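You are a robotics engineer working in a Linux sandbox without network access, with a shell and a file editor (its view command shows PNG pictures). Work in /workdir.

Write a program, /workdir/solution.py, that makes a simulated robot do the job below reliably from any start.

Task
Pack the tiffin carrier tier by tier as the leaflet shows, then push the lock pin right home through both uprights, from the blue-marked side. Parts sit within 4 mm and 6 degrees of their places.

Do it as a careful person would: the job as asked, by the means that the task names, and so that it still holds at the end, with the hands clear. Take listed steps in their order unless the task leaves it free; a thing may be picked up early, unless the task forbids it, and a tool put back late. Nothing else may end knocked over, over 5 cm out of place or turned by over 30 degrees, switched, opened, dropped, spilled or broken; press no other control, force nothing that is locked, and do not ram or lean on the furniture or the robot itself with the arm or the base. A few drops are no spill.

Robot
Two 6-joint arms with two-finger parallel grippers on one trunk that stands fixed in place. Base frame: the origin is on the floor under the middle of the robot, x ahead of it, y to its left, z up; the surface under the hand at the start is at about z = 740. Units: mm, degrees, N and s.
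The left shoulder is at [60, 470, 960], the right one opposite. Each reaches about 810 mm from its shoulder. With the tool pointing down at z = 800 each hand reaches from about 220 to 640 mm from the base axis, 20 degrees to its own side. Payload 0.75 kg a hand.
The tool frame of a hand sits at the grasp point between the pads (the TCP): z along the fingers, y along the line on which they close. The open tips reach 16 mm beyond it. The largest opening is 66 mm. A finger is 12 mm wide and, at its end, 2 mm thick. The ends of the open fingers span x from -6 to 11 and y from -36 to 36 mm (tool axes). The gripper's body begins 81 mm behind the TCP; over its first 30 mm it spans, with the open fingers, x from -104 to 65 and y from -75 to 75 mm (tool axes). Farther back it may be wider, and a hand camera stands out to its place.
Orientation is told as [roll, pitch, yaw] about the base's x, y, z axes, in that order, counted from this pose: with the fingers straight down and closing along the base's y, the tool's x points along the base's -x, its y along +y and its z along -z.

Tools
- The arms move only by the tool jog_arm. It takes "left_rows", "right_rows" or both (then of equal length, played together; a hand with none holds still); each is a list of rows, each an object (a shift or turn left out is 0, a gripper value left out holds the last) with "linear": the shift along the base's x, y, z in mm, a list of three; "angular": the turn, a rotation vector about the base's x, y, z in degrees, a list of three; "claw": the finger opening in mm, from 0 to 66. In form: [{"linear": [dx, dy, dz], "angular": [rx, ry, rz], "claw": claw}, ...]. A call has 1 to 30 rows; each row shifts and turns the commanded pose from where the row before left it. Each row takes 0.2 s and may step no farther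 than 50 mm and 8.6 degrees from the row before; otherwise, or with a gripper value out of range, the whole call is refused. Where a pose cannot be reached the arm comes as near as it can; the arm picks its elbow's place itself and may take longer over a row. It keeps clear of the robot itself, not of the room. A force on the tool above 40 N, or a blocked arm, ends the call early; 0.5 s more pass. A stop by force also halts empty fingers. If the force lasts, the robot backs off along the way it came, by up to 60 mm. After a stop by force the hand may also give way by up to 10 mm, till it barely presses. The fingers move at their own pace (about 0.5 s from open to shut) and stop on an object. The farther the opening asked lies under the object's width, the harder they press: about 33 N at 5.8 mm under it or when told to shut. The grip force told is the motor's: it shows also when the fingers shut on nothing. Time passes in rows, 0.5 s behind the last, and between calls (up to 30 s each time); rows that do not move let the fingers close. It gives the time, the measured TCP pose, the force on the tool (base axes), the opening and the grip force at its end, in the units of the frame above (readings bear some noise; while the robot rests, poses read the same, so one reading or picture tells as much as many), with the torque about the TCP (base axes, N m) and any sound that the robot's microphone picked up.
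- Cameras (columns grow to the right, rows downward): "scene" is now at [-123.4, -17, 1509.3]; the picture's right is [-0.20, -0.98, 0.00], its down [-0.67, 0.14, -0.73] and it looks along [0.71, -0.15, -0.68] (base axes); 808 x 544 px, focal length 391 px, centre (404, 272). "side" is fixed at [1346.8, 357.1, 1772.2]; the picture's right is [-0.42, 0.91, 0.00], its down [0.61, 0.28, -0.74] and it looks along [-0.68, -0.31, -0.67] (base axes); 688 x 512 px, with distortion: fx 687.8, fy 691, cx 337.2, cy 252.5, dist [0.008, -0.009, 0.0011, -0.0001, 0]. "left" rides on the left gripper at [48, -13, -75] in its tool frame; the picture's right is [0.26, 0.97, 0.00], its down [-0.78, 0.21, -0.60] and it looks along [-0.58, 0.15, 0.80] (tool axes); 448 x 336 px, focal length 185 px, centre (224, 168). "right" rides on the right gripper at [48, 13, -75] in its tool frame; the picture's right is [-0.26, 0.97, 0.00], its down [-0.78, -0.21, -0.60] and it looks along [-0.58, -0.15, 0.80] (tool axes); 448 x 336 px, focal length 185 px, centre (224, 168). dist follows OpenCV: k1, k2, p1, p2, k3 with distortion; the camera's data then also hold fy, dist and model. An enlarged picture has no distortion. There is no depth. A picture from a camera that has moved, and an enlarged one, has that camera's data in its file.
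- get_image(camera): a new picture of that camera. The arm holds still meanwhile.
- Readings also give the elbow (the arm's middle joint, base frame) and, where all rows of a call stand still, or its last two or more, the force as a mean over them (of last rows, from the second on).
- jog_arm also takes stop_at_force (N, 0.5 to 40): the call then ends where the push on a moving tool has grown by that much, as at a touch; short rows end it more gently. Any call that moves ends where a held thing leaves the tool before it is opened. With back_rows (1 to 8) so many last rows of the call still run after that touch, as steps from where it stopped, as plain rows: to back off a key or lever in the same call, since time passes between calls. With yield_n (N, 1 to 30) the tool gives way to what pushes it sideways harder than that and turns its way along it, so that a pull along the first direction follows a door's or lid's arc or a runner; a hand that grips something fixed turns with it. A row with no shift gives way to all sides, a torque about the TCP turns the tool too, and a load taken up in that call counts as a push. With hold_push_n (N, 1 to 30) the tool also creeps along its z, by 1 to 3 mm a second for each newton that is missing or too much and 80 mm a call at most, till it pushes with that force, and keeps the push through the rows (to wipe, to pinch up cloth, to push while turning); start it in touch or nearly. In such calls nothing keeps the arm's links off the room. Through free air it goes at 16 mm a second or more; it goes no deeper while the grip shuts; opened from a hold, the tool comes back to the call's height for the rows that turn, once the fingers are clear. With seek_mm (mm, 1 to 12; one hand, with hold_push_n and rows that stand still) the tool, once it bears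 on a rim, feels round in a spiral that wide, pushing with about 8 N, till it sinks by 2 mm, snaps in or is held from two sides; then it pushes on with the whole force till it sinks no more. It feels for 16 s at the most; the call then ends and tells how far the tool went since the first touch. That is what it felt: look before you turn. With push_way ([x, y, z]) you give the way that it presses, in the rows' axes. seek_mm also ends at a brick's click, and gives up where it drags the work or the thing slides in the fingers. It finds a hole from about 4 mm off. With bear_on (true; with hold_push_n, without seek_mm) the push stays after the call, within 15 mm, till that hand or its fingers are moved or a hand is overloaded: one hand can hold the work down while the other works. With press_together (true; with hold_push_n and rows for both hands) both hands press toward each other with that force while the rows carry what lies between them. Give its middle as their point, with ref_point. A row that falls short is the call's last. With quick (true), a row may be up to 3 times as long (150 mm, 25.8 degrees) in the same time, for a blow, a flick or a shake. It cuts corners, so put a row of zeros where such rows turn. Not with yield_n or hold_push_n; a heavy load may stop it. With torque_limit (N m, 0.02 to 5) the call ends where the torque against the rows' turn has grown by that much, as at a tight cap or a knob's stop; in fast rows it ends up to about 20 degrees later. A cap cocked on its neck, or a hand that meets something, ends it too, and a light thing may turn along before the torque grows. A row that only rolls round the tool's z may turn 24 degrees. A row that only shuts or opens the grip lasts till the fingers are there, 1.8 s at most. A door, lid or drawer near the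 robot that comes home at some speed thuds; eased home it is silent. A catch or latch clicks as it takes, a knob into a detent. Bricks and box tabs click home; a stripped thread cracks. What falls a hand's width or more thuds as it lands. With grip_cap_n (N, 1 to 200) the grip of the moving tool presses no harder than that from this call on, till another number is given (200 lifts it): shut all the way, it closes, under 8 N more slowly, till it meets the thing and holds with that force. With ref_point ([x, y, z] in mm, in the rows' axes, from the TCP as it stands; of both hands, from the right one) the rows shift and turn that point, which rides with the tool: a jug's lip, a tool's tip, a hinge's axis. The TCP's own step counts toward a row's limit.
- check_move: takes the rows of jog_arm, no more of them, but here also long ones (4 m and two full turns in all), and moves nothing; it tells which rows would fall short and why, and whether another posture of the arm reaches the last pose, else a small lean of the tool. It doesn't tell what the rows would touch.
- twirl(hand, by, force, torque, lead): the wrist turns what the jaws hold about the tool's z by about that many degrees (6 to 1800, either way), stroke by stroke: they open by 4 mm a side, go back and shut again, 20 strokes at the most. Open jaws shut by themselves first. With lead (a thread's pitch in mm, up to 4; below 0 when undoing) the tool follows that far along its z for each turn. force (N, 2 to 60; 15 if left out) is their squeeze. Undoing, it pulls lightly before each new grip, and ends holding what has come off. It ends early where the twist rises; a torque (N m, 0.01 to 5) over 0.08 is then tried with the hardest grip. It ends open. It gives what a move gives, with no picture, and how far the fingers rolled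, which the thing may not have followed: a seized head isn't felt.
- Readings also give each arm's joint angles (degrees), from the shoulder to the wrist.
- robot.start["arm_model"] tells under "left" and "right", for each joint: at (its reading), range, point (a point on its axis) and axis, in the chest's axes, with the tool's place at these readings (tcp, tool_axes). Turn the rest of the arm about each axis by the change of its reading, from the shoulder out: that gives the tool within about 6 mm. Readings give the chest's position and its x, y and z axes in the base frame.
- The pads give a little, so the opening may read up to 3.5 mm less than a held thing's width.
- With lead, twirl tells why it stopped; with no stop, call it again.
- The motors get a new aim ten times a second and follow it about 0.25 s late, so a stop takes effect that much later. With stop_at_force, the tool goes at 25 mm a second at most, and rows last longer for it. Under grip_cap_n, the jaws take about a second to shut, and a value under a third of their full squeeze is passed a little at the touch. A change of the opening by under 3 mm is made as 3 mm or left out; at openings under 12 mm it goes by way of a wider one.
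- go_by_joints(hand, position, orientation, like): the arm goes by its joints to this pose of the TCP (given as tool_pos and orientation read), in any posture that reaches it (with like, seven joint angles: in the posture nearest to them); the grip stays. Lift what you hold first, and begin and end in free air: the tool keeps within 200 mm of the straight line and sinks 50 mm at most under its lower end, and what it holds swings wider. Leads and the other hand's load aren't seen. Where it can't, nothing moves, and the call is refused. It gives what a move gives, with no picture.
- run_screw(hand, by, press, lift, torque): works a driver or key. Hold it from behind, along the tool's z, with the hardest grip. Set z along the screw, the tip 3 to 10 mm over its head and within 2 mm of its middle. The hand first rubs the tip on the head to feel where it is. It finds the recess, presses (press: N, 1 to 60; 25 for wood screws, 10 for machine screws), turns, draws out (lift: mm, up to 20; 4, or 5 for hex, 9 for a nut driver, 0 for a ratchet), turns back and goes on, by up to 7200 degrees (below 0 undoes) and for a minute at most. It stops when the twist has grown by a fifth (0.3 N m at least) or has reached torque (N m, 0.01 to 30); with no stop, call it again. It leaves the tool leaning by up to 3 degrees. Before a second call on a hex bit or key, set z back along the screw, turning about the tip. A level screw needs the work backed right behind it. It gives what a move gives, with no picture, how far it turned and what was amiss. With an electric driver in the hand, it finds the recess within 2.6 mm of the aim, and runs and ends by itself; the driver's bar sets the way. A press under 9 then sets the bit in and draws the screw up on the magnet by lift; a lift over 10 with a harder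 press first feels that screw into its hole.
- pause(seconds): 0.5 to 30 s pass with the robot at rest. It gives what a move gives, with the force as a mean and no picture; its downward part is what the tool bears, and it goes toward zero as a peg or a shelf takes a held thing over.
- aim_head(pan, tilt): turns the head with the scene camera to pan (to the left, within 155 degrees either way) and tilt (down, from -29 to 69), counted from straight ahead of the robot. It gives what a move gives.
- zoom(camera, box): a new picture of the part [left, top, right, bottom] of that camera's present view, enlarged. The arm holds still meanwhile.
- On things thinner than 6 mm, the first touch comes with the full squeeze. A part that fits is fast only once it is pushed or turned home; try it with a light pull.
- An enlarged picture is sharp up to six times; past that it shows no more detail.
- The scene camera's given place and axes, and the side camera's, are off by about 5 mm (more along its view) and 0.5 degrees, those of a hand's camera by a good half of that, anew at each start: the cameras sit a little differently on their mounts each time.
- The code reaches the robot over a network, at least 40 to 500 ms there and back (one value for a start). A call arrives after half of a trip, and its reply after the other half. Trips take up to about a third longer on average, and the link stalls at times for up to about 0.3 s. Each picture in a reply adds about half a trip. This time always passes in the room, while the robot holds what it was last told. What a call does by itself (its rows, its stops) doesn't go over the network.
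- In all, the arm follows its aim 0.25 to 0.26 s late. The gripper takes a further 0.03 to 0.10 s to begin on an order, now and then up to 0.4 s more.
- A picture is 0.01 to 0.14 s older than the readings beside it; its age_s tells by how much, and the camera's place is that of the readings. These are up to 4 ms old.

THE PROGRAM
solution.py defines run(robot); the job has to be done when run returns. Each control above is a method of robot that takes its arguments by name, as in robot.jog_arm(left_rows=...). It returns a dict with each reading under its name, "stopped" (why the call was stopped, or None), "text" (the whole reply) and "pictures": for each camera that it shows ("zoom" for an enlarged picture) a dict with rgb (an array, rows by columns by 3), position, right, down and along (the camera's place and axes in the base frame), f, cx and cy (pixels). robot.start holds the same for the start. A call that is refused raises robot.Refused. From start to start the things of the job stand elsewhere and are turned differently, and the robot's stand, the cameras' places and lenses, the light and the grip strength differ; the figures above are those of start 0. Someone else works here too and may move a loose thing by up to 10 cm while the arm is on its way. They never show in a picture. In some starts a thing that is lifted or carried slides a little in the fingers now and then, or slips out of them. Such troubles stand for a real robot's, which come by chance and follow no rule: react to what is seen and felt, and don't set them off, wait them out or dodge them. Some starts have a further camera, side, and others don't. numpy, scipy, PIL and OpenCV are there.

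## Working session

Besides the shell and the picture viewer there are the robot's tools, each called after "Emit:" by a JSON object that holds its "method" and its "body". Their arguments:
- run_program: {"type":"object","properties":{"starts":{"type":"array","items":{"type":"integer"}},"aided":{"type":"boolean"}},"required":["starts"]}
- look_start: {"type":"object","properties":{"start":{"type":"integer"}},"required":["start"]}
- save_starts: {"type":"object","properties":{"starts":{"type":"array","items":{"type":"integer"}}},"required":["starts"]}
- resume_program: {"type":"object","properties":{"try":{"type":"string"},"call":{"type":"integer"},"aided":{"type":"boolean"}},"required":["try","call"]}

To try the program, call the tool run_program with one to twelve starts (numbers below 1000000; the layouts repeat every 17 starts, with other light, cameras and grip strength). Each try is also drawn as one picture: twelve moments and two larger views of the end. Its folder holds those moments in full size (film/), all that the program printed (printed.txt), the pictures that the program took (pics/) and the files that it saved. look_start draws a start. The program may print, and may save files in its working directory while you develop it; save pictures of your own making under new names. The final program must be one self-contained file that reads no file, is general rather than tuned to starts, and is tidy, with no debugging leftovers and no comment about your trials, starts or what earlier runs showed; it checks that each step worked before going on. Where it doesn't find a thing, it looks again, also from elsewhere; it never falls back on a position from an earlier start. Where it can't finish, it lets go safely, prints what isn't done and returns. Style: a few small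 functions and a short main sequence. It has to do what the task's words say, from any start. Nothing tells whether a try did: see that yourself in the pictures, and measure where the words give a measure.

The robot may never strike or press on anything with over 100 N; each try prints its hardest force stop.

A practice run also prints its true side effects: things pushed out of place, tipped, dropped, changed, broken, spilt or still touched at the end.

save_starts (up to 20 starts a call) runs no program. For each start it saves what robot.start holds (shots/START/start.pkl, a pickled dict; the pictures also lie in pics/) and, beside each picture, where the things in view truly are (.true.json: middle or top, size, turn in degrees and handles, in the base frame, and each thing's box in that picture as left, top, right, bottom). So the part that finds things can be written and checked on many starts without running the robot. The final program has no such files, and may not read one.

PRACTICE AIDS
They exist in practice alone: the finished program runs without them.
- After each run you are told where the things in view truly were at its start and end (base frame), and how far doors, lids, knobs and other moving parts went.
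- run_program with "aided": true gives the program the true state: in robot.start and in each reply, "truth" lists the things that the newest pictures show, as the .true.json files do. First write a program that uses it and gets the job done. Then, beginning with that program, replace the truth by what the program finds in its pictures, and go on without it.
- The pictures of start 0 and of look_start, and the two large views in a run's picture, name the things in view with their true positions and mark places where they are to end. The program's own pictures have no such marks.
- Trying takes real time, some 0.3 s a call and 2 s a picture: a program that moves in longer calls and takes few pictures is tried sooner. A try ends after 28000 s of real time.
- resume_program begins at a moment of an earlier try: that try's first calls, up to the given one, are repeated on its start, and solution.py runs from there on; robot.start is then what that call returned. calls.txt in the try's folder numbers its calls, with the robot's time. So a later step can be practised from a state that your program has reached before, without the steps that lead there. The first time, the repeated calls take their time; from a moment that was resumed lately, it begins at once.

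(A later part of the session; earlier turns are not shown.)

```bash
cd /workdir && wc -l src/*.py dev/hook.py && cat src/a_geometry.py
```

```text
  310 src/a_geometry.py
  296 src/b_vision.py
  184 src/c_arm.py
  157 src/d_cell.py
  415 src/e_task.py
   82 dev/hook.py
 1444 total
"""Pack the tiffin carrier tier by tier and lock it with its pin.

Parts are found by colour and measured by fitting their edges in the pictures.
One Kalman filter holds their poses together with the errors of the arms and
cameras, so every close look also corrects the reach. Units: mm and degrees.
"""
from collections import namedtuple
from functools import lru_cache
from itertools import product

import cv2
import numpy as np
from numpy.linalg import inv, norm, solve
from scipy.spatial import ConvexHull
from scipy.spatial.transform import Rotation

TABLE = 740.0
DOWN = np.diag([-1.0, 1.0, -1.0, 1.0])


class Trouble(Exception):
    """A step did not work out."""


# ---------------------------------------------------------------------- poses

def poses(twists):
    """4x4 poses from rows of a shift and a rotation vector."""
    twists = np.asarray(twists, float)
    out = np.zeros(twists.shape[:-1] + (4, 4))
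    spin = Rotation.from_rotvec(np.radians(twists[..., 3:]).reshape(-1, 3))
    out[..., :3, :3] = spin.as_matrix().reshape(out[..., :3, :3].shape)
    out[..., :3, 3] = twists[..., :3]
    out[..., 3, 3] = 1
    return out


def pose(x=0, y=0, z=0, rx=0, ry=0, rz=0):
    out = np.eye(4)
    out[:3, :3] = cv2.Rodrigues(np.radians([float(rx), float(ry), float(rz)]))[0]
    out[:3, 3] = x, y, z
    return out


def twist(start, end):
    """The shift and rotation vector from one pose to another, in the axes of the first."""
    step = inv(start) @ end
    return np.r_[step[:3, 3], np.degrees(Rotation.from_matrix(step[:3, :3]).as_rotvec())]


def apply(frames, points):
    return points @ np.swapaxes(frames[..., :3, :3], -1, -2) + frames[..., None, :3, 3]


def position(frame):
    return frame[:3, 3]


def apart(frames, other):
    """The level distance between poses."""
    return norm(frames[..., :2, 3] - other[:2, 3], axis=-1)


def heading(frames):
    return np.degrees(np.arctan2(frames[..., 1, 0], frames[..., 0, 0]))


def lean(frame):
    """The angle between the frame's z axis and that of its parent."""
    return np.degrees(np.arccos(np.clip(frame[2, 2], -1, 1)))


def between(start, end, step):
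    """Poses on the straight way, about step mm apart, without the start."""
    way = twist(start, end)
    count = int(max(norm(way[:3]) / step, 3 * norm(way[3:]) / step)) + 1
    return start @ poses(np.linspace(0, 1, count + 1)[1:, None] * way)


def circle(radius, z, count):
    angle = np.arange(count) * 2 * np.pi / count
    return np.c_[radius * np.cos(angle), radius * np.sin(angle), np.full(count, z)]


# --------------------------------------------------------------------- shapes

class Shape:
    """Edge samples to look for in pictures, and convex blocks that hide things and take up room."""

    def __init__(self):
        self.samples, self.blocks = [], []

    def line(self, start, end, count, radius=0):
        """A straight edge or, with a radius, the two outlines of a cylinder about it."""
        way = np.subtract(end, start)
        for share, side in product((np.arange(count) + 0.5) / count, {radius, -radius}):
            self.samples.append(np.r_[start + share * way, way / norm(way), side])

    def ring(self, radius, z, count, bead=0):
        """A round edge or, with a bead, the outer outline of a tube of that radius along it."""
        self.samples += [(x, y, z, -y / radius, x / radius, 0, bead) for x, y, _ in circle(radius, z, count)]

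    def cuboid(self, xs, ys, zs):
        self.blocks.append(list(product(xs, ys, zs)))

    def drum(self, *rims):
        self.blocks.append(np.vstack([circle(radius, z, 20) for radius, z in rims]))

    def wall(self, inner, outer, zs):
        piece = np.array(list(product((inner + 0.3, outer - 0.4), (-7, 7), zs)))
        self.blocks += [apply(pose(rz=angle), piece) for angle in range(0, 360, 12)]

    def finish(self, placed=np.eye(4)):
        samples = np.array(self.samples).reshape(-1, 7)
        self.points = apply(placed, samples[:, :3])
        self.tangents = samples[:, 3:6] @ placed[:3, :3].T
        self.radii = samples[:, 6:]
        blocks = [apply(placed, np.array(block, float)) for block in self.blocks]
        faces = [np.unique(ConvexHull(block).equations.round(4), axis=0) for block in blocks]
        self.faces = np.vstack(faces).astype(np.float32)
        self.first_faces = np.cumsum([0] + [len(f) for f in faces[:-1]])
        self.corners = np.vstack(blocks)
        self.size, self.radius = norm(self.corners, axis=1).max(), norm(self.corners[:, :2], axis=1).max()
        return self

    def edges(self, eye):
        """The edge samples as they lie for an eye at that place."""
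        sight = eye - self.points
        sight -= self.tangents * (sight * self.tangents).sum(1, keepdims=True)
        distance = norm(sight, axis=1, keepdims=True)
        sight, sine = sight / distance, np.clip(self.radii / distance, -1, 1)
        return self.points + self.radii * (np.cross(self.tangents, sight) * np.sqrt(1 - sine ** 2) + sight * sine)

    def heights(self, points):
        return points.astype(np.float32) @ self.faces[:, :3].T + self.faces[:, 3]

    def distance(self, points):
        """The least distance of the points from the blocks, negative inside."""
        if not len(points):
            return np.inf
        return np.maximum.reduceat(self.heights(points), self.first_faces, 1).min()

    def hides(self, points, eye):
        near, far = self.heights(points) + 0.35, self.heights(eye) + 0.35
        with np.errstate(all='ignore'):
            crossing = near / (near - far)
        enter = np.maximum.reduceat(np.where(near > 0, np.where(far > 0, 2, crossing), 0), self.first_faces, 1)
        leave = np.minimum.reduceat(np.where((far > 0) & (near <= 0), crossing, 1), self.first_faces, 1)
        return (enter < leave).any(1)


UPRIGHT_X, UPRIGHT_TOP, HOLE_Z = 69.0, 179.0, 164.2
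TIER_HEIGHT, FLOOR_Z, BOX_KNOB_Y = 48.0, 6.0, 25.8
PIN_HEAD, PIN_TIP = 13.0, 169.0
FINGER_X, FINGER_Z = 2.5, 16.4


def frame_shape():
    """The blue upright stands on the +x side."""
    shape = Shape()
    for radius, z in ((64, 3.7), (61, 8.5), (57.8, 8.5), (57, 3.7)):
        shape.ring(radius, z, 48)
    shape.drum((64, 0), (64, 3.7))
    shape.wall(57.8, 61, (3, 8.5))
    for end, side in product((1, -1), (1, -1)):
        faces = (end * (UPRIGHT_X - 1.5), end * (UPRIGHT_X + 1.5))
        outline = ((side * 9, 0), (side * 9, 171.5), (side * 4.2, UPRIGHT_TOP), (0, UPRIGHT_TOP))
        for x in faces:
            shape.line((x, side * 9, 10), (x, side * 9, 171), 28)
            shape.line((x, *outline[1]), (x, *outline[2]), 4)
            shape.line((x, *outline[2]), (x, *outline[3]), 2)
            shape.line((x, side * 4.25, HOLE_Z - 4.25), (x, side * 4.25, HOLE_Z + 4.25), 4)
            shape.line((x, -4.25, HOLE_Z + side * 4.25), (x, 4.25, HOLE_Z + side * 4.25), 4)
        shape.blocks.append([(x, y, z) for x in faces for y, z in outline + ((-side, 0),)])
    return shape.finish()


def tier_shape(dividers):
    """The forks and the first divider lie along x."""
    shape = Shape()
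    for radius, z, count in ((60, TIER_HEIGHT, 72), (57.9, TIER_HEIGHT, 72), (60, 4.8, 48), (57, FLOOR_Z, 48)):
        shape.ring(radius, z, count)
    shape.line((0, 0, 5), (0, 0, TIER_HEIGHT), 8, radius=60)
    shape.drum((55, 0), (58, FLOOR_Z))
    shape.wall(57.9, 60, (4.8, TIER_HEIGHT))
    for angle in dividers:
        for side in (0.8, -0.8):
            shape.line(*apply(pose(rz=angle), np.array([(-56, side, 20), (56, side, 20)])), 20)
        shape.blocks.append(apply(pose(rz=angle), np.array(list(product((-57, 57), (-0.8, 0.8), (0, 20))))))
    for end, side in product((1, -1), (1, -1)):
        for y in (side * 10.2, side * 13.8):
            shape.line((end * 60, y, 38), (end * 76, y, 38), 5)
            shape.line((end * 60, y, 26), (end * 76, y, 26), 3)
            shape.line((end * 76, y, 26), (end * 76, y, 38), 3)
        shape.cuboid((end * 59, end * 76), (side * 10.2, side * 13.8), (26, 38))
    return shape.finish()


def with_knob(shape, foot, bulge, top):
    """Add a knob with these three rims, each a radius and a height."""
    for rim in (foot, bulge, top):
        shape.ring(*rim, int(bulge[0] * 2))
    shape.line((0, 0, foot[1]), (0, 0, bulge[1]), 5, radius=(foot[0] + bulge[0]) / 2)
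    shape.drum(foot, bulge, top)
    return shape.finish()


def box_shape():
    """The knob stands on the z axis and the round side faces +y."""
    shape = Shape()
    angle = np.radians(np.linspace(3, 177, 13))
    outline = np.c_[55 * np.cos(angle), 55 * np.sin(angle) - BOX_KNOB_Y]
    for z, share in ((21, 4), (17.8, 2), (3.5, 1)):
        for i in range(len(outline)):
            shape.line((*outline[i - 1], z), (*outline[i], z), share if i else 8 * share)
    shape.blocks.append([(*corner, z) for corner in outline for z in (3.5, 21)])
    return with_knob(shape, (6.45, 21), (7.4, 31.7), (6, 34))


def pot_shape():
    shape = Shape()
    for radius, z, count in ((20.9, 20.9, 48), (21, 17.9, 32), (20.8, 3.3, 16)):
        shape.ring(radius, z, count)
    shape.line((0, 0, 4), (0, 0, 18), 4, radius=20.9)
    shape.drum((20.8, 3.3), (21, 20.9))
    return with_knob(shape, (6.45, 20.9), (7.45, 31.8), (6, 34))


def lid_shape():
    shape = Shape()
    shape.ring(60, 6, 96, bead=0.8)
    shape.drum((54, 0), (60.6, 5.3), (60.3, 6.6))
    return with_knob(shape, (11.7, 7), (13.2, 23), (11.9, 26))


def pin_shape():
    """The middle of the head is the origin and the tip lies on the +x side."""
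    shape = Shape()
    shape.line((0, 0, PIN_HEAD), (0, 0, PIN_TIP - 6), 40, radius=2.9)
    shape.line((0, 0, 3 - PIN_HEAD), (0, 0, PIN_HEAD - 3), 10, radius=12)
    for radius, z, count in ((9, -PIN_HEAD, 24), (9, PIN_HEAD, 24), (1, PIN_TIP, 8)):
        shape.ring(radius, z, count)
    shape.drum((9, -PIN_HEAD), (12, 3 - PIN_HEAD), (12, PIN_HEAD - 3), (9, PIN_HEAD))
    shape.drum((2.9, PIN_HEAD), (2.9, PIN_TIP - 6), (1, PIN_TIP))
    return shape.finish(pose(ry=90))


@lru_cache(maxsize=None)
def hand_shape(opening, fingers_only=False):
    """The gripper in its tool frame; the edge samples outline the fingertips for its own camera."""
    shape = Shape()
    for side in (1, -1):
        front, back = (np.array([x, side * opening / 2, FINGER_Z]) for x in (5.25, -5.25))
        shape.line(front, front + (5.3, side * 15.1, -30), 16)
        shape.line(back, back + (-10.5, side * 2.8, -30), 16)
        shape.line(front, back, 5)
        sections = ((5.5, FINGER_Z, (0, 2)), (28.5, -48, (4, 27)), (28.5, -58, (5, 27)), (20, -74, (5, 27)))
        shape.blocks.append([(end * x, side * (opening / 2 + y), z)
                             for x, z, ys in sections for y in ys for end in (1, -1)])
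    if not fingers_only:
        shape.cuboid((-24, 24), (-75, 75), (-101, -73))
        shape.cuboid((20, 63), (-24, 24), (-98, -72))
        shape.cuboid((-113, -25), (-23, 23), (-140, -88))
        shape.cuboid((-40, 34), (-40, 40), (-235, -96))
    return shape.finish(pose(x=FINGER_X))


# ---------------------------------------------------------------------- parts

def grip_at(point, roll, tilt, depth):
    """The tool pose that has the point between its pads, so far up from the fingertips."""
    return pose(*point, rz=roll) @ pose(ry=tilt) @ DOWN @ pose(-FINGER_X, 0, depth - FINGER_Z)


def knob_grips(z):
    """Tool poses in the part's frame, each with how awkward it is."""
    return [(grip_at((0, 0, z), roll, tilt, 5.5 - abs(tilt) / 15), (tilt / 20) ** 2)
            for roll in range(0, 360, 15) for tilt in (0, 12, -12, 24, -24, 35, -35, 45, -45)]


def wall_grips():
    return [(pose(rz=middle + aside) @ grip_at((59, 0, 36), roll, tilt, 11), (tilt / 10) ** 2 + (aside / 30) ** 2)
            for middle, aside, roll, tilt in product((90, -90), range(-40, 41, 10), (90, -90), (0, 10, -10, 20, -20))]


def upright_grips():
    return [(grip_at((x, 0, 156), roll, tilt, 8 + abs(tilt) / 5), (tilt / 20) ** 2)
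            for x, roll, tilt in product((UPRIGHT_X, -UPRIGHT_X), (90, -90), range(-45, 46, 15))]


def pin_grips():
    return [(grip_at((-3, 0, 0), roll, tilt, 4.5 - abs(tilt) / 15), (tilt / 15) ** 2 + (roll > 0))
            for roll, tilt in product((0, 180), range(-30, 31, 10))]


# Colours are logarithms relative to the table's: brightness, red over green, blue over green.
# The blob is the radius and the height of the coloured patch; width is what the fingers close on.
Kind = namedtuple('Kind', 'name count shape colour blob headings grips width')
PALE = (0.35, -0.15, 0.2)
EVERY_30 = range(0, 360, 30)
FRAME = Kind('frame', 1, frame_shape(), PALE, (58, 4), range(0, 180, 15), upright_grips(), 3)
GREEN = Kind('green tier', 1, tier_shape([0]), (-0.33, -0.67, -0.07), (62, 36), range(0, 180, 30), wall_grips(), 2)
YELLOW = GREEN._replace(name='yellow tier', shape=tier_shape([0, 90]), colour=(-0.2, 0.02, -0.78))
RED = GREEN._replace(name='red tier', colour=(-0.7, 0.75, 0.08))
LID = Kind('lid', 1, lid_shape(), PALE, (58, 14), [0], knob_grips(19), 26)
RICE = Kind('rice box', 2, box_shape(), PALE, (30, 26), EVERY_30, knob_grips(29), 15)
CURRY = RICE._replace(name='curry box', colour=(-0.26, 0.3, -0.6))
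POT = Kind('chutney pot', 4, pot_shape(), (-0.4, -0.48, -0.53), (21, 26), [0], knob_grips(29), 15)
PIN = Kind('lock pin', 1, pin_shape(), (-0.4, -0.7, 0.75), (13, 21), EVERY_30, pin_grips(), 24)
KINDS = (FRAME, GREEN, YELLOW, RED, LID, CURRY, RICE, POT, PIN)
```

```bash
cd /workdir && cat src/b_vision.py
```

```text
# --------------------------------------------------------------------- vision

Fit = namedtuple('Fit', 'pose score count weight pull')
CHANNELS = np.float32([[1 / 3, 1 / 3, 1 / 3], [0.9, -0.9, 0], [0.45, 0.45, -0.9]]).T
RANDOM = np.random.default_rng(0)


def camera_pose(data):
    left, _, right = np.linalg.svd(np.c_[data['right'], data['down'], data['along']])
    out = pose(*data['position'])
    out[:3, :3] = left @ right
    return out


class Picture:
    """A picture with its contrast-normalised gradients. Points are given in the camera's frame."""

    def __init__(self, data):
        self.rgb = np.asarray(data['rgb'], np.float32)
        self.focal, self.centre = data['f'], np.array([data['cx'], data['cy']])
        self.size = np.array(self.rgb.shape[1::-1])
        image = cv2.GaussianBlur(self.rgb, (0, 0), 1.0) @ CHANNELS
        level = 8 * (cv2.GaussianBlur(image[..., 0], (0, 0), 5) + 0.3 * image[..., 0].mean() + 1)[..., None]
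        self.gradient = cv2.Sobel(image, -1, 1, 0) / level, cv2.Sobel(image, -1, 0, 1) / level
        self.pyramid = []

    def project(self, points):
        return points[..., :2] / np.maximum(points[..., 2:], 1) * self.focal + self.centre

    def colours(self, points):
        pixels = (self.project(points) - 0.5).astype(np.float32)
        return cv2.remap(self.rgb, pixels, None, cv2.INTER_LINEAR, borderMode=cv2.BORDER_REPLICATE)

    def across(self, frame, points, tangents):
        """The pixels of edge samples and the edge normals there."""
        pixels = self.project(apply(frame, points))
        along = self.project(apply(frame, points + 0.1 * tangents)) - pixels
        return pixels, along[..., ::-1] * (-1, 1) / (norm(along, axis=-1, keepdims=True) + 1e-9)

    def edge_map(self, level):
        """Edge evidence in eight directions, at the size halved so many times."""
        if not self.pyramid:
            angles = np.arange(8, dtype=np.float32) * np.pi / 8
            slopes = np.dstack([norm(self.gradient[0] * np.cos(a) + self.gradient[1] * np.sin(a), axis=2)
                                for a in angles])
            top = slopes.max(2, keepdims=True)
            evidence = (slopes / (top + 1e-6)) ** 8 * top ** 2 / (top ** 2 + 0.025 ** 2)
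            for _ in range(5):
                near, far = (cv2.GaussianBlur(evidence, (0, 0), blur) for blur in (1.2, 4))
                self.pyramid.append(near - 0.6 * far)
                evidence = cv2.pyrDown(evidence)
        return self.pyramid[level]

    def evidence(self, pixels, normals, level):
        edges = self.edge_map(level)
        pixels = np.clip(pixels / 2 ** level, 0, np.array(edges.shape[1::-1]) - 1).astype(int)
        direction = np.round(np.arctan2(normals[..., 1], normals[..., 0]) * 8 / np.pi).astype(int) % 8
        return edges[pixels[..., 1], pixels[..., 0], direction].mean(-1)

    def nearest_edges(self, pixels, normals, reach):
        """How far along each normal an edge lies, and how well it agrees (0 to 1)."""
        steps = np.arange(-int(2.5 * reach + 2), int(2.5 * reach + 2) + 1)
        slope = 0
        for aside in (-2, 0, 2):
            row = pixels + aside * normals[:, ::-1] * (1, -1) - 0.5
            grid = (row[:, None] + steps[:, None] * normals[:, None]).astype(np.float32)
            for gradient, part in zip(self.gradient, normals.T):
                slope = slope + cv2.remap(gradient, grid, None, cv2.INTER_LINEAR) * part[:, None, None] / 3
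        slope = norm(slope, axis=2)
        before, here, after = slope[:, :-2], slope[:, 1:-1], slope[:, 2:]
        offset = steps[1:-1] + np.clip(0.5 * (before - after) / (before - 2 * here + after - 1e-9), -0.5, 0.5)
        weight = (here >= before) * (here > after) * here ** 2 / (here ** 2 + 0.02 ** 2)
        weight *= np.exp(-0.5 * (offset / reach) ** 2)
        best = np.arange(len(pixels)), weight.argmax(1)
        return offset[best], weight[best]


def visible(picture, shape, frame, blockers):
    """The samples of a shape that show in the picture; blockers are pairs of shape and pose."""
    points = shape.edges(position(inv(frame)))
    seen = apply(frame, points)
    pixels = picture.project(seen)
    shown = np.flatnonzero((seen[:, 2] > 15) & (pixels > 3).all(1) & (pixels < picture.size - 3).all(1))
    for blocker, place in blockers:
        rays = seen[shown] / norm(seen[shown], axis=1, keepdims=True)
        if (norm(np.cross(rays, position(place)), axis=1) < blocker.size).any():
            shown = shown[~blocker.hides(apply(inv(place), seen[shown]), position(inv(place)))]
    return points[shown], shape.tangents[shown]


def search(picture, points, tangents, start, spread):
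    """Cross-entropy search, coarse to fine, for the pose at which the samples lie on edges."""
    root = np.linalg.cholesky(spread)
    some = RANDOM.permutation(len(points))[:160]
    points, tangents = points[some], tangents[some]
    moved = picture.project(apply(start @ poses(root.T), points)) - picture.project(apply(start, points))
    coarsest = int(np.clip(np.log2(np.sqrt((moved ** 2).sum((0, 2)).mean()) / 3.5), 0, 4))
    mean, cov = np.zeros(6), np.eye(6)
    for level in np.repeat(np.arange(coarsest, -1, -1), 3):
        normals = picture.across(start @ pose(*root @ mean), points, tangents)[1]
        tries = RANDOM.multivariate_normal(mean, cov, 600)
        score = picture.evidence(picture.project(apply(start @ poses(tries @ root.T), points)), normals, level)
        best = tries[np.argsort(0.005 * abs(score.max()) * (tries ** 2).sum(1) - score)[:30]]
        mean, cov = best.mean(0), 1.6 * np.cov(best.T) + 0.05 * cov
    return start @ pose(*root @ mean)


def spin(picture, points, tangents, start, reach):
    """The pose turned about its own z, within reach, so that most samples lie on edges."""
    frames = start @ poses(np.arange(-reach, reach, 0.7)[:, None] * np.eye(6)[5])
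    return frames[picture.evidence(*picture.across(frames, points, tangents), 1).argmax()]


def refine(picture, points, tangents, frame, start, spread):
    """Gauss-Newton steps on the distances to the nearest edges. Edges that tell the heading weigh in the score."""
    for reach in (3, 2.5, 2, 1.5, 1.5, 1.5):
        pixels, normals = picture.across(frame, points, tangents)
        offset, weight = picture.nearest_edges(pixels, normals, reach)
        nudged = picture.project(apply(frame @ poses(0.01 * np.eye(6)), points))
        slope = ((nudged - pixels) * normals).sum(2) / 0.01
        scale = picture.focal / apply(frame, points)[:, 2]
        trust = weight * min(0.2, 30 / len(points)) / (0.5 ** 2 + (0.15 * scale) ** 2)
        turning = np.average(weight, weights=slope[5] ** 2 + 1e-3)
        score = min(weight.mean(), (weight.mean() + turning) / 2)
        fit = Fit(frame, score, len(points), slope * trust @ slope.T, slope * trust @ offset)
        frame = frame @ pose(*solve(fit.weight + inv(spread), fit.pull - solve(spread, twist(start, frame))))
    return fit


def fit_shape(picture, shape, start, spread, blockers, solid=True):
    """The best of the fits from the expected pose, from a search around it and from a sweep of the heading."""
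    def samples(frame):
        return visible(picture, shape, frame, blockers + [(shape, frame)] * solid)

    def better(fit, frame):
        shown = samples(frame)
        other = refine(picture, *shown, frame, start, spread) if len(shown[0]) >= 25 else fit
        return other if other.score > fit.score else fit

    best = better(Fit(start, 0, 0, None, None), start)
    if best.count and (best.score < 0.7 or np.trace(spread) > 12):
        best = better(best, search(picture, *samples(start), start, spread))
    if best.count and spread[5, 5] > 9 and len(samples(best.pose)[0]):
        best = better(best, spin(picture, *samples(best.pose), best.pose, 3 * np.sqrt(spread[5, 5])))
    return best


class TableView:
    """The overview picture, seen from straight above."""

    PITCH = 3.0
    GRID = np.dstack(np.meshgrid(np.arange(190, 961, PITCH), np.arange(-690, 691, PITCH), indexing='ij'))

    def __init__(self, picture, camera, parts=()):
        self.picture, self.camera = picture, camera
        self.covered = {part: self.hidden_by(part) for part in parts}
        middle = (abs(self.GRID - (490, 0)) < (200, 500)).all(2)
        self.wood = np.median(self.logarithms(0)[middle], axis=0)

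    def points(self, height):
        return apply(inv(self.camera), np.dstack([self.GRID, np.full(self.GRID.shape[:2], TABLE + height)]))

    def logarithms(self, height):
        return np.log(self.picture.colours(self.points(height)) + 8)

    def colours(self, height):
        red, green, blue = np.moveaxis(self.logarithms(height) - self.wood, 2, 0)
        return np.dstack([(red + green + blue) / 3, red - green, blue - green])

    def likeness(self, colour, height):
        slack = (0.25, 0.09, 0.12) if colour == PALE else (0.6, 0.2, 0.25)
        return np.exp(-0.5 * (((self.colours(height) - colour) / slack) ** 2).sum(2))

    def blobs(self, kind, raised=0):
        """Places with a patch of the kind's colour and size, the likeliest first."""
        radius, height = kind.blob
        like = self.likeness(kind.colour, height + raised)
        near, far = (cv2.GaussianBlur(like, (0, 0), share * radius / self.PITCH) for share in (0.7, 1.3))
        score = near - far
        peaks = (score == cv2.dilate(score, np.ones((7, 7)))) & (score > 0.015) & (self.GRID[..., 0] < 800)
        for place in self.GRID[peaks][np.argsort(-score[peaks])]:
            for _ in range(3):
                weight = (like > 0.3) * (norm(self.GRID - place, axis=2) < 1.5 * radius) + 1e-9 * near
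                place = np.average(self.GRID, axis=(0, 1), weights=weight)
            yield place

    def hidden_by(self, part):
        back = inv(part.pose()) @ self.camera
        points = apply(back, self.points(0))
        close = norm(points, axis=2) < 2 * part.shape.size
        mask = np.zeros(close.shape, np.uint8)
        mask[close] = part.shape.hides(points[close], position(back))
        return cv2.dilate(mask, np.ones((7, 7))) > 0

    def tones(self):
        """Brightness, red over green and blue over red on the table's plane."""
        light, red, blue = np.moveaxis(cv2.medianBlur(self.colours(0).astype(np.float32), 3), 2, 0)
        return light, red, blue - red

    def room(self, lifted):
        """For each grid point, how far the bare table would reach around it without these parts."""
        light, red, cool = self.tones()
        bare = (light > -0.8) & (abs(red) < 0.25) & (cool > -0.55) & (cool < 0.22 + 0.4 * np.maximum(light, 0))
        bare &= cv2.morphologyEx(light, cv2.MORPH_GRADIENT, np.ones((3, 3))) < 0.3
        for part in lifted:
            bare |= self.covered.get(part, False)
        bare = np.pad(cv2.medianBlur(bare.astype(np.uint8), 3), 1)
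        return cv2.distanceTransform(bare, cv2.DIST_L2, 5)[1:-1, 1:-1] * self.PITCH

    def fences(self):
        """Points on a wall along the foot of the tall white things at the back, such as the leaflet."""
        light, _, cool = self.tones()
        white = (light > 0.1) & (cool > 0.27)
        for mask in self.covered.values():
            white &= ~mask
        white = white.astype(np.uint8)
        for operation, size in ((cv2.MORPH_CLOSE, (15, 3)), (cv2.MORPH_OPEN, (15, 15))):
            white = cv2.morphologyEx(white, operation, np.ones(size[::-1]))
        labels = cv2.connectedComponents(white)[1]
        tall = (np.isin(labels, labels[-30:]) & (labels > 0)).astype(np.uint8)
        foot = self.GRID[tall > cv2.erode(tall, np.ones((3, 3)))][::4]
        return np.array([(*place, TABLE + z) for place in foot for z in range(20, 261, 30)]).reshape(-1, 3)


# ----------------------------------------------------------------- estimation

class Belief:
    """A Kalman filter over small corrections, six numbers to a key."""

    def __init__(self):
        self.slots, self.mean, self.cov = {}, np.zeros(0), np.zeros((0, 0))

    def __getitem__(self, key):
        return self.mean[self.slots[key]]

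    def reset(self, key, spread):
        if key not in self.slots:
            self.slots[key] = slice(len(self.mean), len(self.mean) + 6)
            self.mean, self.cov = np.pad(self.mean, (0, 6)), np.pad(self.cov, (0, 6))
        self.drift(key, spread, keep=0)

    def drift(self, key, spread, keep=1.0):
        slot = self.slots[key]
        self.mean[slot] *= keep
        self.cov[slot] *= keep
        self.cov[:, slot] *= keep
        self.cov[slot, slot] += np.diag(np.square(spread))

    def slope(self, predict, keys):
        """How the predicted pose changes with each number of the state."""
        middle, slope = predict(), np.zeros((6, len(self.mean)))
        for key in set(keys):
            for i in range(self.slots[key].start, self.slots[key].stop):
                self.mean[i] += 0.01
                slope[:, i] = twist(middle, predict()) / 0.01
                self.mean[i] -= 0.01
        return slope

    def spread(self, predict, keys):
        slope = self.slope(predict, keys)
        return slope @ self.cov @ slope.T

    def update(self, predict, keys, fit, floor):
        """Take in a fit of the predicted pose, which is never trusted beyond the floor."""
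        damping = inv(np.eye(6) + fit.weight * np.square(floor))
        weight, pull = damping @ fit.weight, damping @ fit.pull
        prior = self.mean.copy()
        for _ in range(2):
            slope = self.slope(predict, keys)
            gain = self.cov @ slope.T @ inv(np.eye(6) + weight @ slope @ self.cov @ slope.T)
            miss = slope @ (self.mean - prior) - twist(fit.pose, predict())
            self.mean = prior + gain @ (weight @ miss + pull)
        self.cov = self.cov - gain @ weight @ slope @ self.cov
        self.cov = (self.cov + self.cov.T) / 2


class Part:
    """A part on the table (no holder), in a hand, or packed on another part."""

    def __init__(self, kind, belief):
        self.kind, self.shape, self.belief = kind, kind.shape, belief
        self.holder, self.anchor = None, np.eye(4)

    def set(self, frame, spread, holder=None):
        self.holder = holder
        self.anchor = inv(holder.pose()) @ frame if holder else frame
        self.belief.reset(self, spread)

    def pose(self):
        frame = self.anchor @ pose(*self.belief[self])
        return self.holder.pose() @ frame if self.holder else frame

    def keys(self):
        return [self] + (self.holder.keys() if self.holder else [])
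```

```bash
cd /workdir && cat src/c_arm.py
```

```text
# ----------------------------------------------------------- arms and cameras

UPPER_ARM, FOREARM, WRIST = np.array([59.55, 0, 300]), 300.0, 199.7
FRICTION = np.array([0.33, 0.7, 0.45, 0.15, 0.15, 0.35])
FLEX = np.array([1.2, 1.2, 1.2, 0.3, 0.3, 0.3])


def links(shoulder, joints):
    """The frames of the upper arm, forearm and wrist, and of the tool."""
    upper = pose(*shoulder, rz=joints[0]) @ pose(ry=joints[1])
    fore = upper @ pose(*UPPER_ARM, ry=joints[2] - 90)
    wrist = fore @ pose(FOREARM, rx=joints[3]) @ pose(ry=joints[4])
    return upper, fore, wrist, wrist @ pose(rx=joints[5]) @ pose(WRIST, ry=90)


def joints_for(shoulder, tools):
    """The joint angles for one tool pose or many; not a number where out of reach."""
    x, y, z = np.moveaxis(tools[..., :3, 3] - WRIST * tools[..., :3, 2] - shoulder, -1, 0)
    upper = norm(UPPER_ARM)
    with np.errstate(invalid='ignore'):
        bend = np.arccos((x * x + y * y + z * z - upper ** 2 - FOREARM ** 2) / (2 * upper * FOREARM))
    rise = np.arctan2(z, np.hypot(x, y)) + np.arctan2(FOREARM * np.sin(bend), upper + FOREARM * np.cos(bend))
    swing, pitch, kink = np.arctan2(y, x), bend - rise, np.arctan2(UPPER_ARM[0], UPPER_ARM[2])
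    fore = Rotation.from_euler('ZY', np.nan_to_num(np.stack([swing, pitch], -1)).reshape(-1, 2)).as_matrix()
    hand = np.swapaxes(fore.reshape(tools[..., :3, :3].shape), -1, -2) @ tools[..., :3, :3]
    return np.degrees(np.stack([swing, np.pi / 2 - kink - rise, bend + kink,
                                np.arctan2(hand[..., 1, 2], -hand[..., 2, 2]),
                                np.arccos(np.clip(hand[..., 0, 2], -1, 1)),
                                np.arctan2(hand[..., 0, 1], -hand[..., 0, 0])], -1))


def strain(joints, reserve=1.0):
    """How awkward a posture is; infinite near the joints' limits, a stretched elbow or a straight wrist."""
    low = np.array([-120, -80, 20, -110, 12, -173]) + reserve * np.array([0, 0, 14, 20, 10, 8])
    high = np.array([120, 68, 160, 110, 124, 173]) - reserve * np.array([0, 3, 10, 20, 6, 8])
    _, _, elbow, fore, _, roll = np.moveaxis(joints, -1, 0)
    cost = (np.maximum(60 - elbow, 0) / 15) ** 2 + (fore / 45) ** 2 + (roll / 160) ** 4
    return np.where(((joints > low) & (joints < high)).all(-1), cost, np.inf)


class Camera:
    """The head camera, or the one that rides on an arm."""

    def __init__(self, name, data, belief, arm=None):
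        self.name, self.belief, self.arm = name, belief, arm
        self.lens = Picture(data)
        self.mount = inv(arm.reading) @ camera_pose(data) if arm else camera_pose(data)
        belief.reset(self, (2, 2, 3, 0.25, 0.25, 0.25) if arm else (4, 4, 7, 0.4, 0.4, 0.4))

    def pose(self):
        frame = self.mount @ pose(*self.belief[self])
        return self.arm.pose() @ frame if self.arm else frame

    def keys(self):
        return [self] + (self.arm.keys() if self.arm else [])

    def zoom(self, robot, low, high):
        """An enlarged picture that covers this box of pixels as far as it is in view."""
        size = self.lens.size
        low, high = np.clip(low, 0, size), np.clip(high, 0, size)
        half = size / 2 * np.clip(((high - low) / size).max(), 1 / 6, 0.99)
        middle = np.clip((low + high) / 2, half, size - half)
        box = np.r_[middle - half, middle + half].round(2).tolist()
        data = robot.zoom(camera=self.name, box=box)['pictures']['zoom']
        if self.arm:
            self.arm.note(camera_pose(data) @ inv(self.mount))
        return Picture(data)


class Arm:
    """An arm that is aimed past its sag and friction. Its poses are true ones, as far as they are known."""

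    def __init__(self, hand, robot, belief):
        self.hand, self.robot, self.belief = hand, robot, belief
        self.side = 1 if hand == 'left' else -1
        self.shoulder = np.array(robot.start['chest position']) + (60, 470 * self.side, 0)
        self.base, self.offsets, self.flex = self.keys()
        belief.reset(self.base, (4, 4, 4, 0.4, 0.4, 0.4))
        belief.reset(self.offsets, (0.6, 0.6, 0.7, 2.2, 2.2, 2.2))
        belief.reset(self.flex, FLEX)
        self.read(robot.start)
        self.restart()
        self.camera = Camera(hand, robot.start['pictures'][hand], belief, self)
        self.calibrated, self.origin = False, None

    def keys(self):
        return [(self.hand, name) for name in ('base', 'offsets', 'flex')]

    def read(self, reply):
        tool = pose(*reply[self.hand + '_tool_pos'])
        tool[:3, :3] = Rotation.from_euler('xyz', reply[self.hand + '_orientation'], degrees=True).as_matrix()
        self.note(tool @ DOWN)
        self.opening = reply[self.hand + '_grip_width']

    def note(self, reading):
        self.reading = reading
        slack = np.linspace(0, 1.5, 4)[:, None] * (self.shoulder - position(reading)) / 700
        options = joints_for(self.shoulder, poses(np.pad(slack, ((0, 0), (0, 3)))) @ reading)
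        self.joints = options[np.isfinite(options).all(1).argmax()]

    def restart(self):
        """Take the robot's command to be the one that holds the arm where it is."""
        self.aim = links(self.shoulder, self.joints - self.sag(self.joints))[-1]
        self.way, self.trim = np.zeros(6), np.zeros(6)

    def sag(self, joints):
        upper, fore, wrist, tool = (frame[:3, :3] for frame in links(self.shoulder, joints))
        upper_load, fore_load, tool_load = np.cross([upper @ UPPER_ARM / 300, fore[:, 0], tool[:, 2]], (0, 0, -1))
        return np.array([0, upper[:, 1] @ (0.9 * upper_load + 0.62 * fore_load + 0.2 * tool_load),
                         fore[:, 1] @ (0.55 * fore_load + 0.2 * tool_load),
                         0.5 * fore[:, 0] @ tool_load, 0.35 * wrist[:, 1] @ tool_load, 0])

    def stand(self):
        return pose(*self.shoulder) @ pose(*self.belief[self.base])

    def pose_at(self, joints):
        return self.stand() @ links(np.zeros(3), joints + self.belief[self.offsets])[-1] @ pose(*self.belief[self.flex])

    def pose(self):
        return self.pose_at(self.joints)

    def joints_at(self, tools):
        tools = inv(self.stand()) @ tools @ inv(pose(*self.belief[self.flex]))
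        return joints_for(np.zeros(3), tools) - self.belief[self.offsets]

    def strain(self, tools, reserve=1.0):
        return strain(self.joints_at(tools), reserve)

    def shape(self, fingers_only=False):
        return hand_shape(round(self.opening), fingers_only)

    def send(self, rows):
        for first in range(0, len(rows), 30):
            reply = self.robot.jog_arm(**{self.hand + '_rows': rows[first:first + 30]})
            self.read(reply)
            if reply['stopped'] or 'short by' in reply['text']:
                self.read(self.robot.pause(seconds=0.5))
                self.restart()
                raise Trouble('the %s arm was stopped: %s' % (self.hand, reply['stopped'] or 'out of reach'))

    def follow(self, path, free=True):
        """Go through these postures, one to a row. In free air, learn from what is missed."""
        rows, last, start = [], self.joints, self.joints
        for joints in path:
            moved = abs(joints - last) > 0.06
            self.way, last = np.where(moved, np.sign(joints - last), self.way), np.where(moved, joints, last)
            aim = links(self.shoulder, joints - self.sag(joints) + FRICTION * self.way + self.trim)[-1]
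            step = (twist(self.aim, aim).reshape(2, 3) @ self.aim[:3, :3].T)
            count = int(max(norm(step, axis=1) / (48, 8.3))) + 1
            rows += [{'linear': (step[0] / count).tolist(), 'angular': (step[1] / count).tolist()}] * count
            self.aim = aim
        self.send(rows)
        if free:
            self.trim = np.clip(self.trim + 0.6 * (path[-1] - self.joints), -2, 2)
        keep = np.exp(-norm(self.joints - start) / 60)
        self.belief.drift(self.flex, FLEX * np.sqrt(1 - keep ** 2), keep)

    def move(self, goal, step=10, free=True):
        """Take the tool straight to a pose."""
        path = self.joints_at(between(self.pose(), goal, step))
        if np.isinf(strain(path[-1], reserve=0)) or not np.isfinite(path).all():
            raise Trouble('the %s arm cannot reach that far' % self.hand)
        self.follow(path, free)

    def miss(self, goal, points=np.zeros((1, 3)), way=np.zeros(3)):
        """How far these points of the tool frame are from their goal; along the way it counts little."""
        gaps = apply(self.pose(), points) - apply(goal, points)
        return norm(gaps - 0.75 * np.outer(gaps @ way, way), axis=1).max()

    def settle(self, goal, tolerance, points=np.zeros((1, 3)), way=np.zeros(3)):
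        for _ in range(4):
            if self.miss(goal, points, way) > tolerance:
                self.move(goal, step=8)

    def claw(self, opening):
        self.send([{'claw': float(opening)}, {}, {}])


def joint_path(start, end):
    """Postures a row apart, slowing down towards the end."""
    count = int(1.4 * (abs(end - start) / (3.5, 3, 4, 6, 6, 7)).max()) + 1
    return end + (start - end) * np.linspace(1, 0, count + 1)[1:, None] ** 1.4
```

```bash
cd /workdir && cat src/d_cell.py
```

```text
# -------------------------------------------------------------------- looking

GOOD_FIT = 0.5
FIT_FLOOR = np.array([0.25, 0.25, 0.25, 0.15, 0.15, 0.15])
FLAT = np.array([1, 1, 0.02, 0.01, 0.01, 1])


def slack(part, amount):
    """The spread of a part that may have shifted; the frame stays flat on the table."""
    return amount * (FLAT if part.kind is FRAME and not part.holder else np.ones(6))


class Cell:
    """The robot and all that it knows about the table."""

    def __init__(self, robot):
        self.robot, self.belief = robot, Belief()
        self.arms = [Arm(hand, robot, self.belief) for hand in ('left', 'right')]
        robot.aim_head(pan=0, tilt=50)
        self.head = Camera('scene', robot.get_image(camera='scene')['pictures']['scene'], self.belief)
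        self.parts, self.fences, self.view = [], np.zeros((0, 3)), None

    def all(self, kind):
        return [part for part in self.parts if part.kind is kind]

    def packed(self, kind):
        return [part for part in self.all(kind) if isinstance(part.holder, Part)]

    def held(self):
        return next((part for part in self.parts if part.holder in self.arms), None)

    def blockers(self, camera, part=None):
        shapes = [(other.shape, other.pose()) for other in self.parts if other is not part]
        shapes += [(arm.shape(arm is camera.arm), arm.pose()) for arm in self.arms]
        return [(shape, inv(camera.pose()) @ place) for shape, place in shapes]

    def relation(self, camera, part):
        """The part's pose before the camera, and the keys that it depends on."""
        return lambda: inv(camera.pose()) @ part.pose(), camera.keys() + part.keys()

    def spread(self, camera, part):
        return self.belief.spread(*self.relation(camera, part)) + np.diag(np.square(2 * FIT_FLOOR))

    def picture(self, camera, parts):
        """An enlarged picture of wherever these parts may be."""
        pixels = []
        for part in parts:
            root = np.linalg.cholesky(self.spread(camera, part))
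            frames = inv(camera.pose()) @ part.pose() @ poses(2.5 * np.r_[root.T, -root.T])
            pixels.append(camera.lens.project(apply(frames, part.shape.corners)).reshape(-1, 2))
        pixels = np.vstack(pixels)
        return camera.zoom(self.robot, pixels.min(0) - 4, pixels.max(0) + 4)

    def fit(self, camera, picture, part, wider=0):
        spread = self.spread(camera, part) + np.diag(np.square(slack(part, wider)))
        return fit_shape(picture, part.shape, inv(camera.pose()) @ part.pose(), spread, self.blockers(camera, part))

    def measure(self, camera, picture, part):
        """Update a part from a picture: True if it is seen, False if it is not there, None if hidden."""
        predict, keys = self.relation(camera, part)
        fit = self.fit(camera, picture, part)
        if fit.count < 40:
            return None
        if fit.score < GOOD_FIT + 0.1:
            other = self.fit(camera, picture, part, wider=6)
            fit = other if other.score > fit.score + 0.08 else fit
        if fit.score < GOOD_FIT:
            return False
        change = twist(predict(), fit.pose)
        if change @ solve(self.spread(camera, part), change) > 30:
            self.belief.drift(part, slack(part, 6))
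        self.belief.update(predict, keys, fit, FIT_FLOOR)
        return True

    def look(self, camera, *parts):
        picture = self.picture(camera, parts)
        return [self.measure(camera, picture, part) for part in parts]

    def expect(self, arm, *parts):
        """Measure parts with a hand's camera and the head's; each has to show in one of them."""
        for part, *seen in zip(parts, self.look(arm.camera, *parts), self.look(self.head, *parts)):
            if not any(seen):
                raise Trouble('the %s is not where it was expected' % part.kind.name)

    def calibrate(self, arm):
        """Find how a hand's camera sits, from its picture of the fingertips."""
        def predict():
            return inv(arm.camera.pose()) @ arm.pose()

        pixels = arm.camera.lens.project(apply(predict(), arm.shape(True).points))
        picture = arm.camera.zoom(self.robot, pixels.min(0) - 15, pixels.max(0) + 15)
        spread = self.belief.spread(predict, [arm.camera])
        fit = fit_shape(picture, arm.shape(True), predict(), spread, [], solid=False)
        if fit.score > 0.7:
            self.belief.update(predict, [arm.camera], fit, FIT_FLOOR)
            arm.calibrated = True

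    def find(self, part, place):
        """Try to find the part about that place, turned any way."""
        kind = part.kind
        turn = 90 / len(kind.headings) if len(kind.headings) > 1 else 0.1
        spread = (15, 15, 0.5, 0.15, 0.15, turn) if kind is FRAME else (12, 12, 5, 6, 6, turn)
        z = TABLE + {FRAME.name: 0, PIN.name: 20}.get(kind.name, 5)
        middle = apply(inv(self.head.pose()), np.array([(*place, z + 0.4 * kind.shape.corners[:, 2].max())]))[0]
        pixel, half = self.head.lens.project(middle), (kind.shape.size + 40) * self.head.lens.focal / middle[2]
        picture = self.head.zoom(self.robot, pixel - half * 0.8, pixel + half * 0.8)
        fits = []
        for angle in kind.headings:
            part.set(pose(*place, z, rz=angle), spread)
            fits.append(self.fit(self.head, picture, part))
        fit = max(fits, key=lambda fit: fit.score)
        if fit.score < GOOD_FIT + 0.05:
            return False
        found = self.head.pose() @ fit.pose
        part.set(pose(*position(found)[:2], z, rz=heading(found)), spread)
        self.belief.update(*self.relation(self.head, part), fit, FIT_FLOOR)
        if kind is FRAME:
            self.face_blue(part, picture)
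        return True

    def face_blue(self, frame, picture):
        """Turn the frame's axes so that +x is the blue-marked side."""
        band = np.array([list(product([UPRIGHT_X], range(-6, 7, 2), range(140, 155, 2)))], float)
        blues = []
        for angle in (0, 180):
            colours = picture.colours(apply(inv(self.head.pose()) @ frame.pose() @ pose(rz=angle), band))[0]
            blues.append(np.log((colours[:, 2] + 8) / (colours[:, 0] + 8)).mean())
        if blues[1] > blues[0]:
            frame.set(frame.pose() @ pose(rz=180), (3, 3, 0.5, 0.15, 0.15, 2))
            self.measure(self.head, picture, frame)

    def find_all(self, kind):
        """Try the likeliest patches of the kind's colour until none of its parts is missing."""
        part, misses = Part(kind, self.belief), 0
        for place in self.view.blobs(kind):
            if len(self.all(kind)) == kind.count or misses == 5:
                break
            if all(apart(pose(*place), other.pose()) > other.kind.blob[0] + 12 for other in self.parts):
                if self.find(part, place):
                    self.parts.append(part)
                    part = Part(kind, self.belief)
                else:
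                    misses += 1

    def survey(self):
        """Check the parts that lie on the table, and search for those that are missing."""
        for part in [part for part in self.parts if not part.holder]:
            self.belief.drift(part, slack(part, 2))
            if self.look(self.head, part) == [False]:
                self.parts = [other for other in self.parts if part not in other.keys()]
        self.view = TableView(Picture(self.robot.get_image(camera='scene')['pictures']['scene']), self.head.pose())
        for kind in KINDS:
            self.find_all(kind)
        self.view = TableView(self.view.picture, self.head.pose(), self.parts)
        self.fences = self.view.fences()
```

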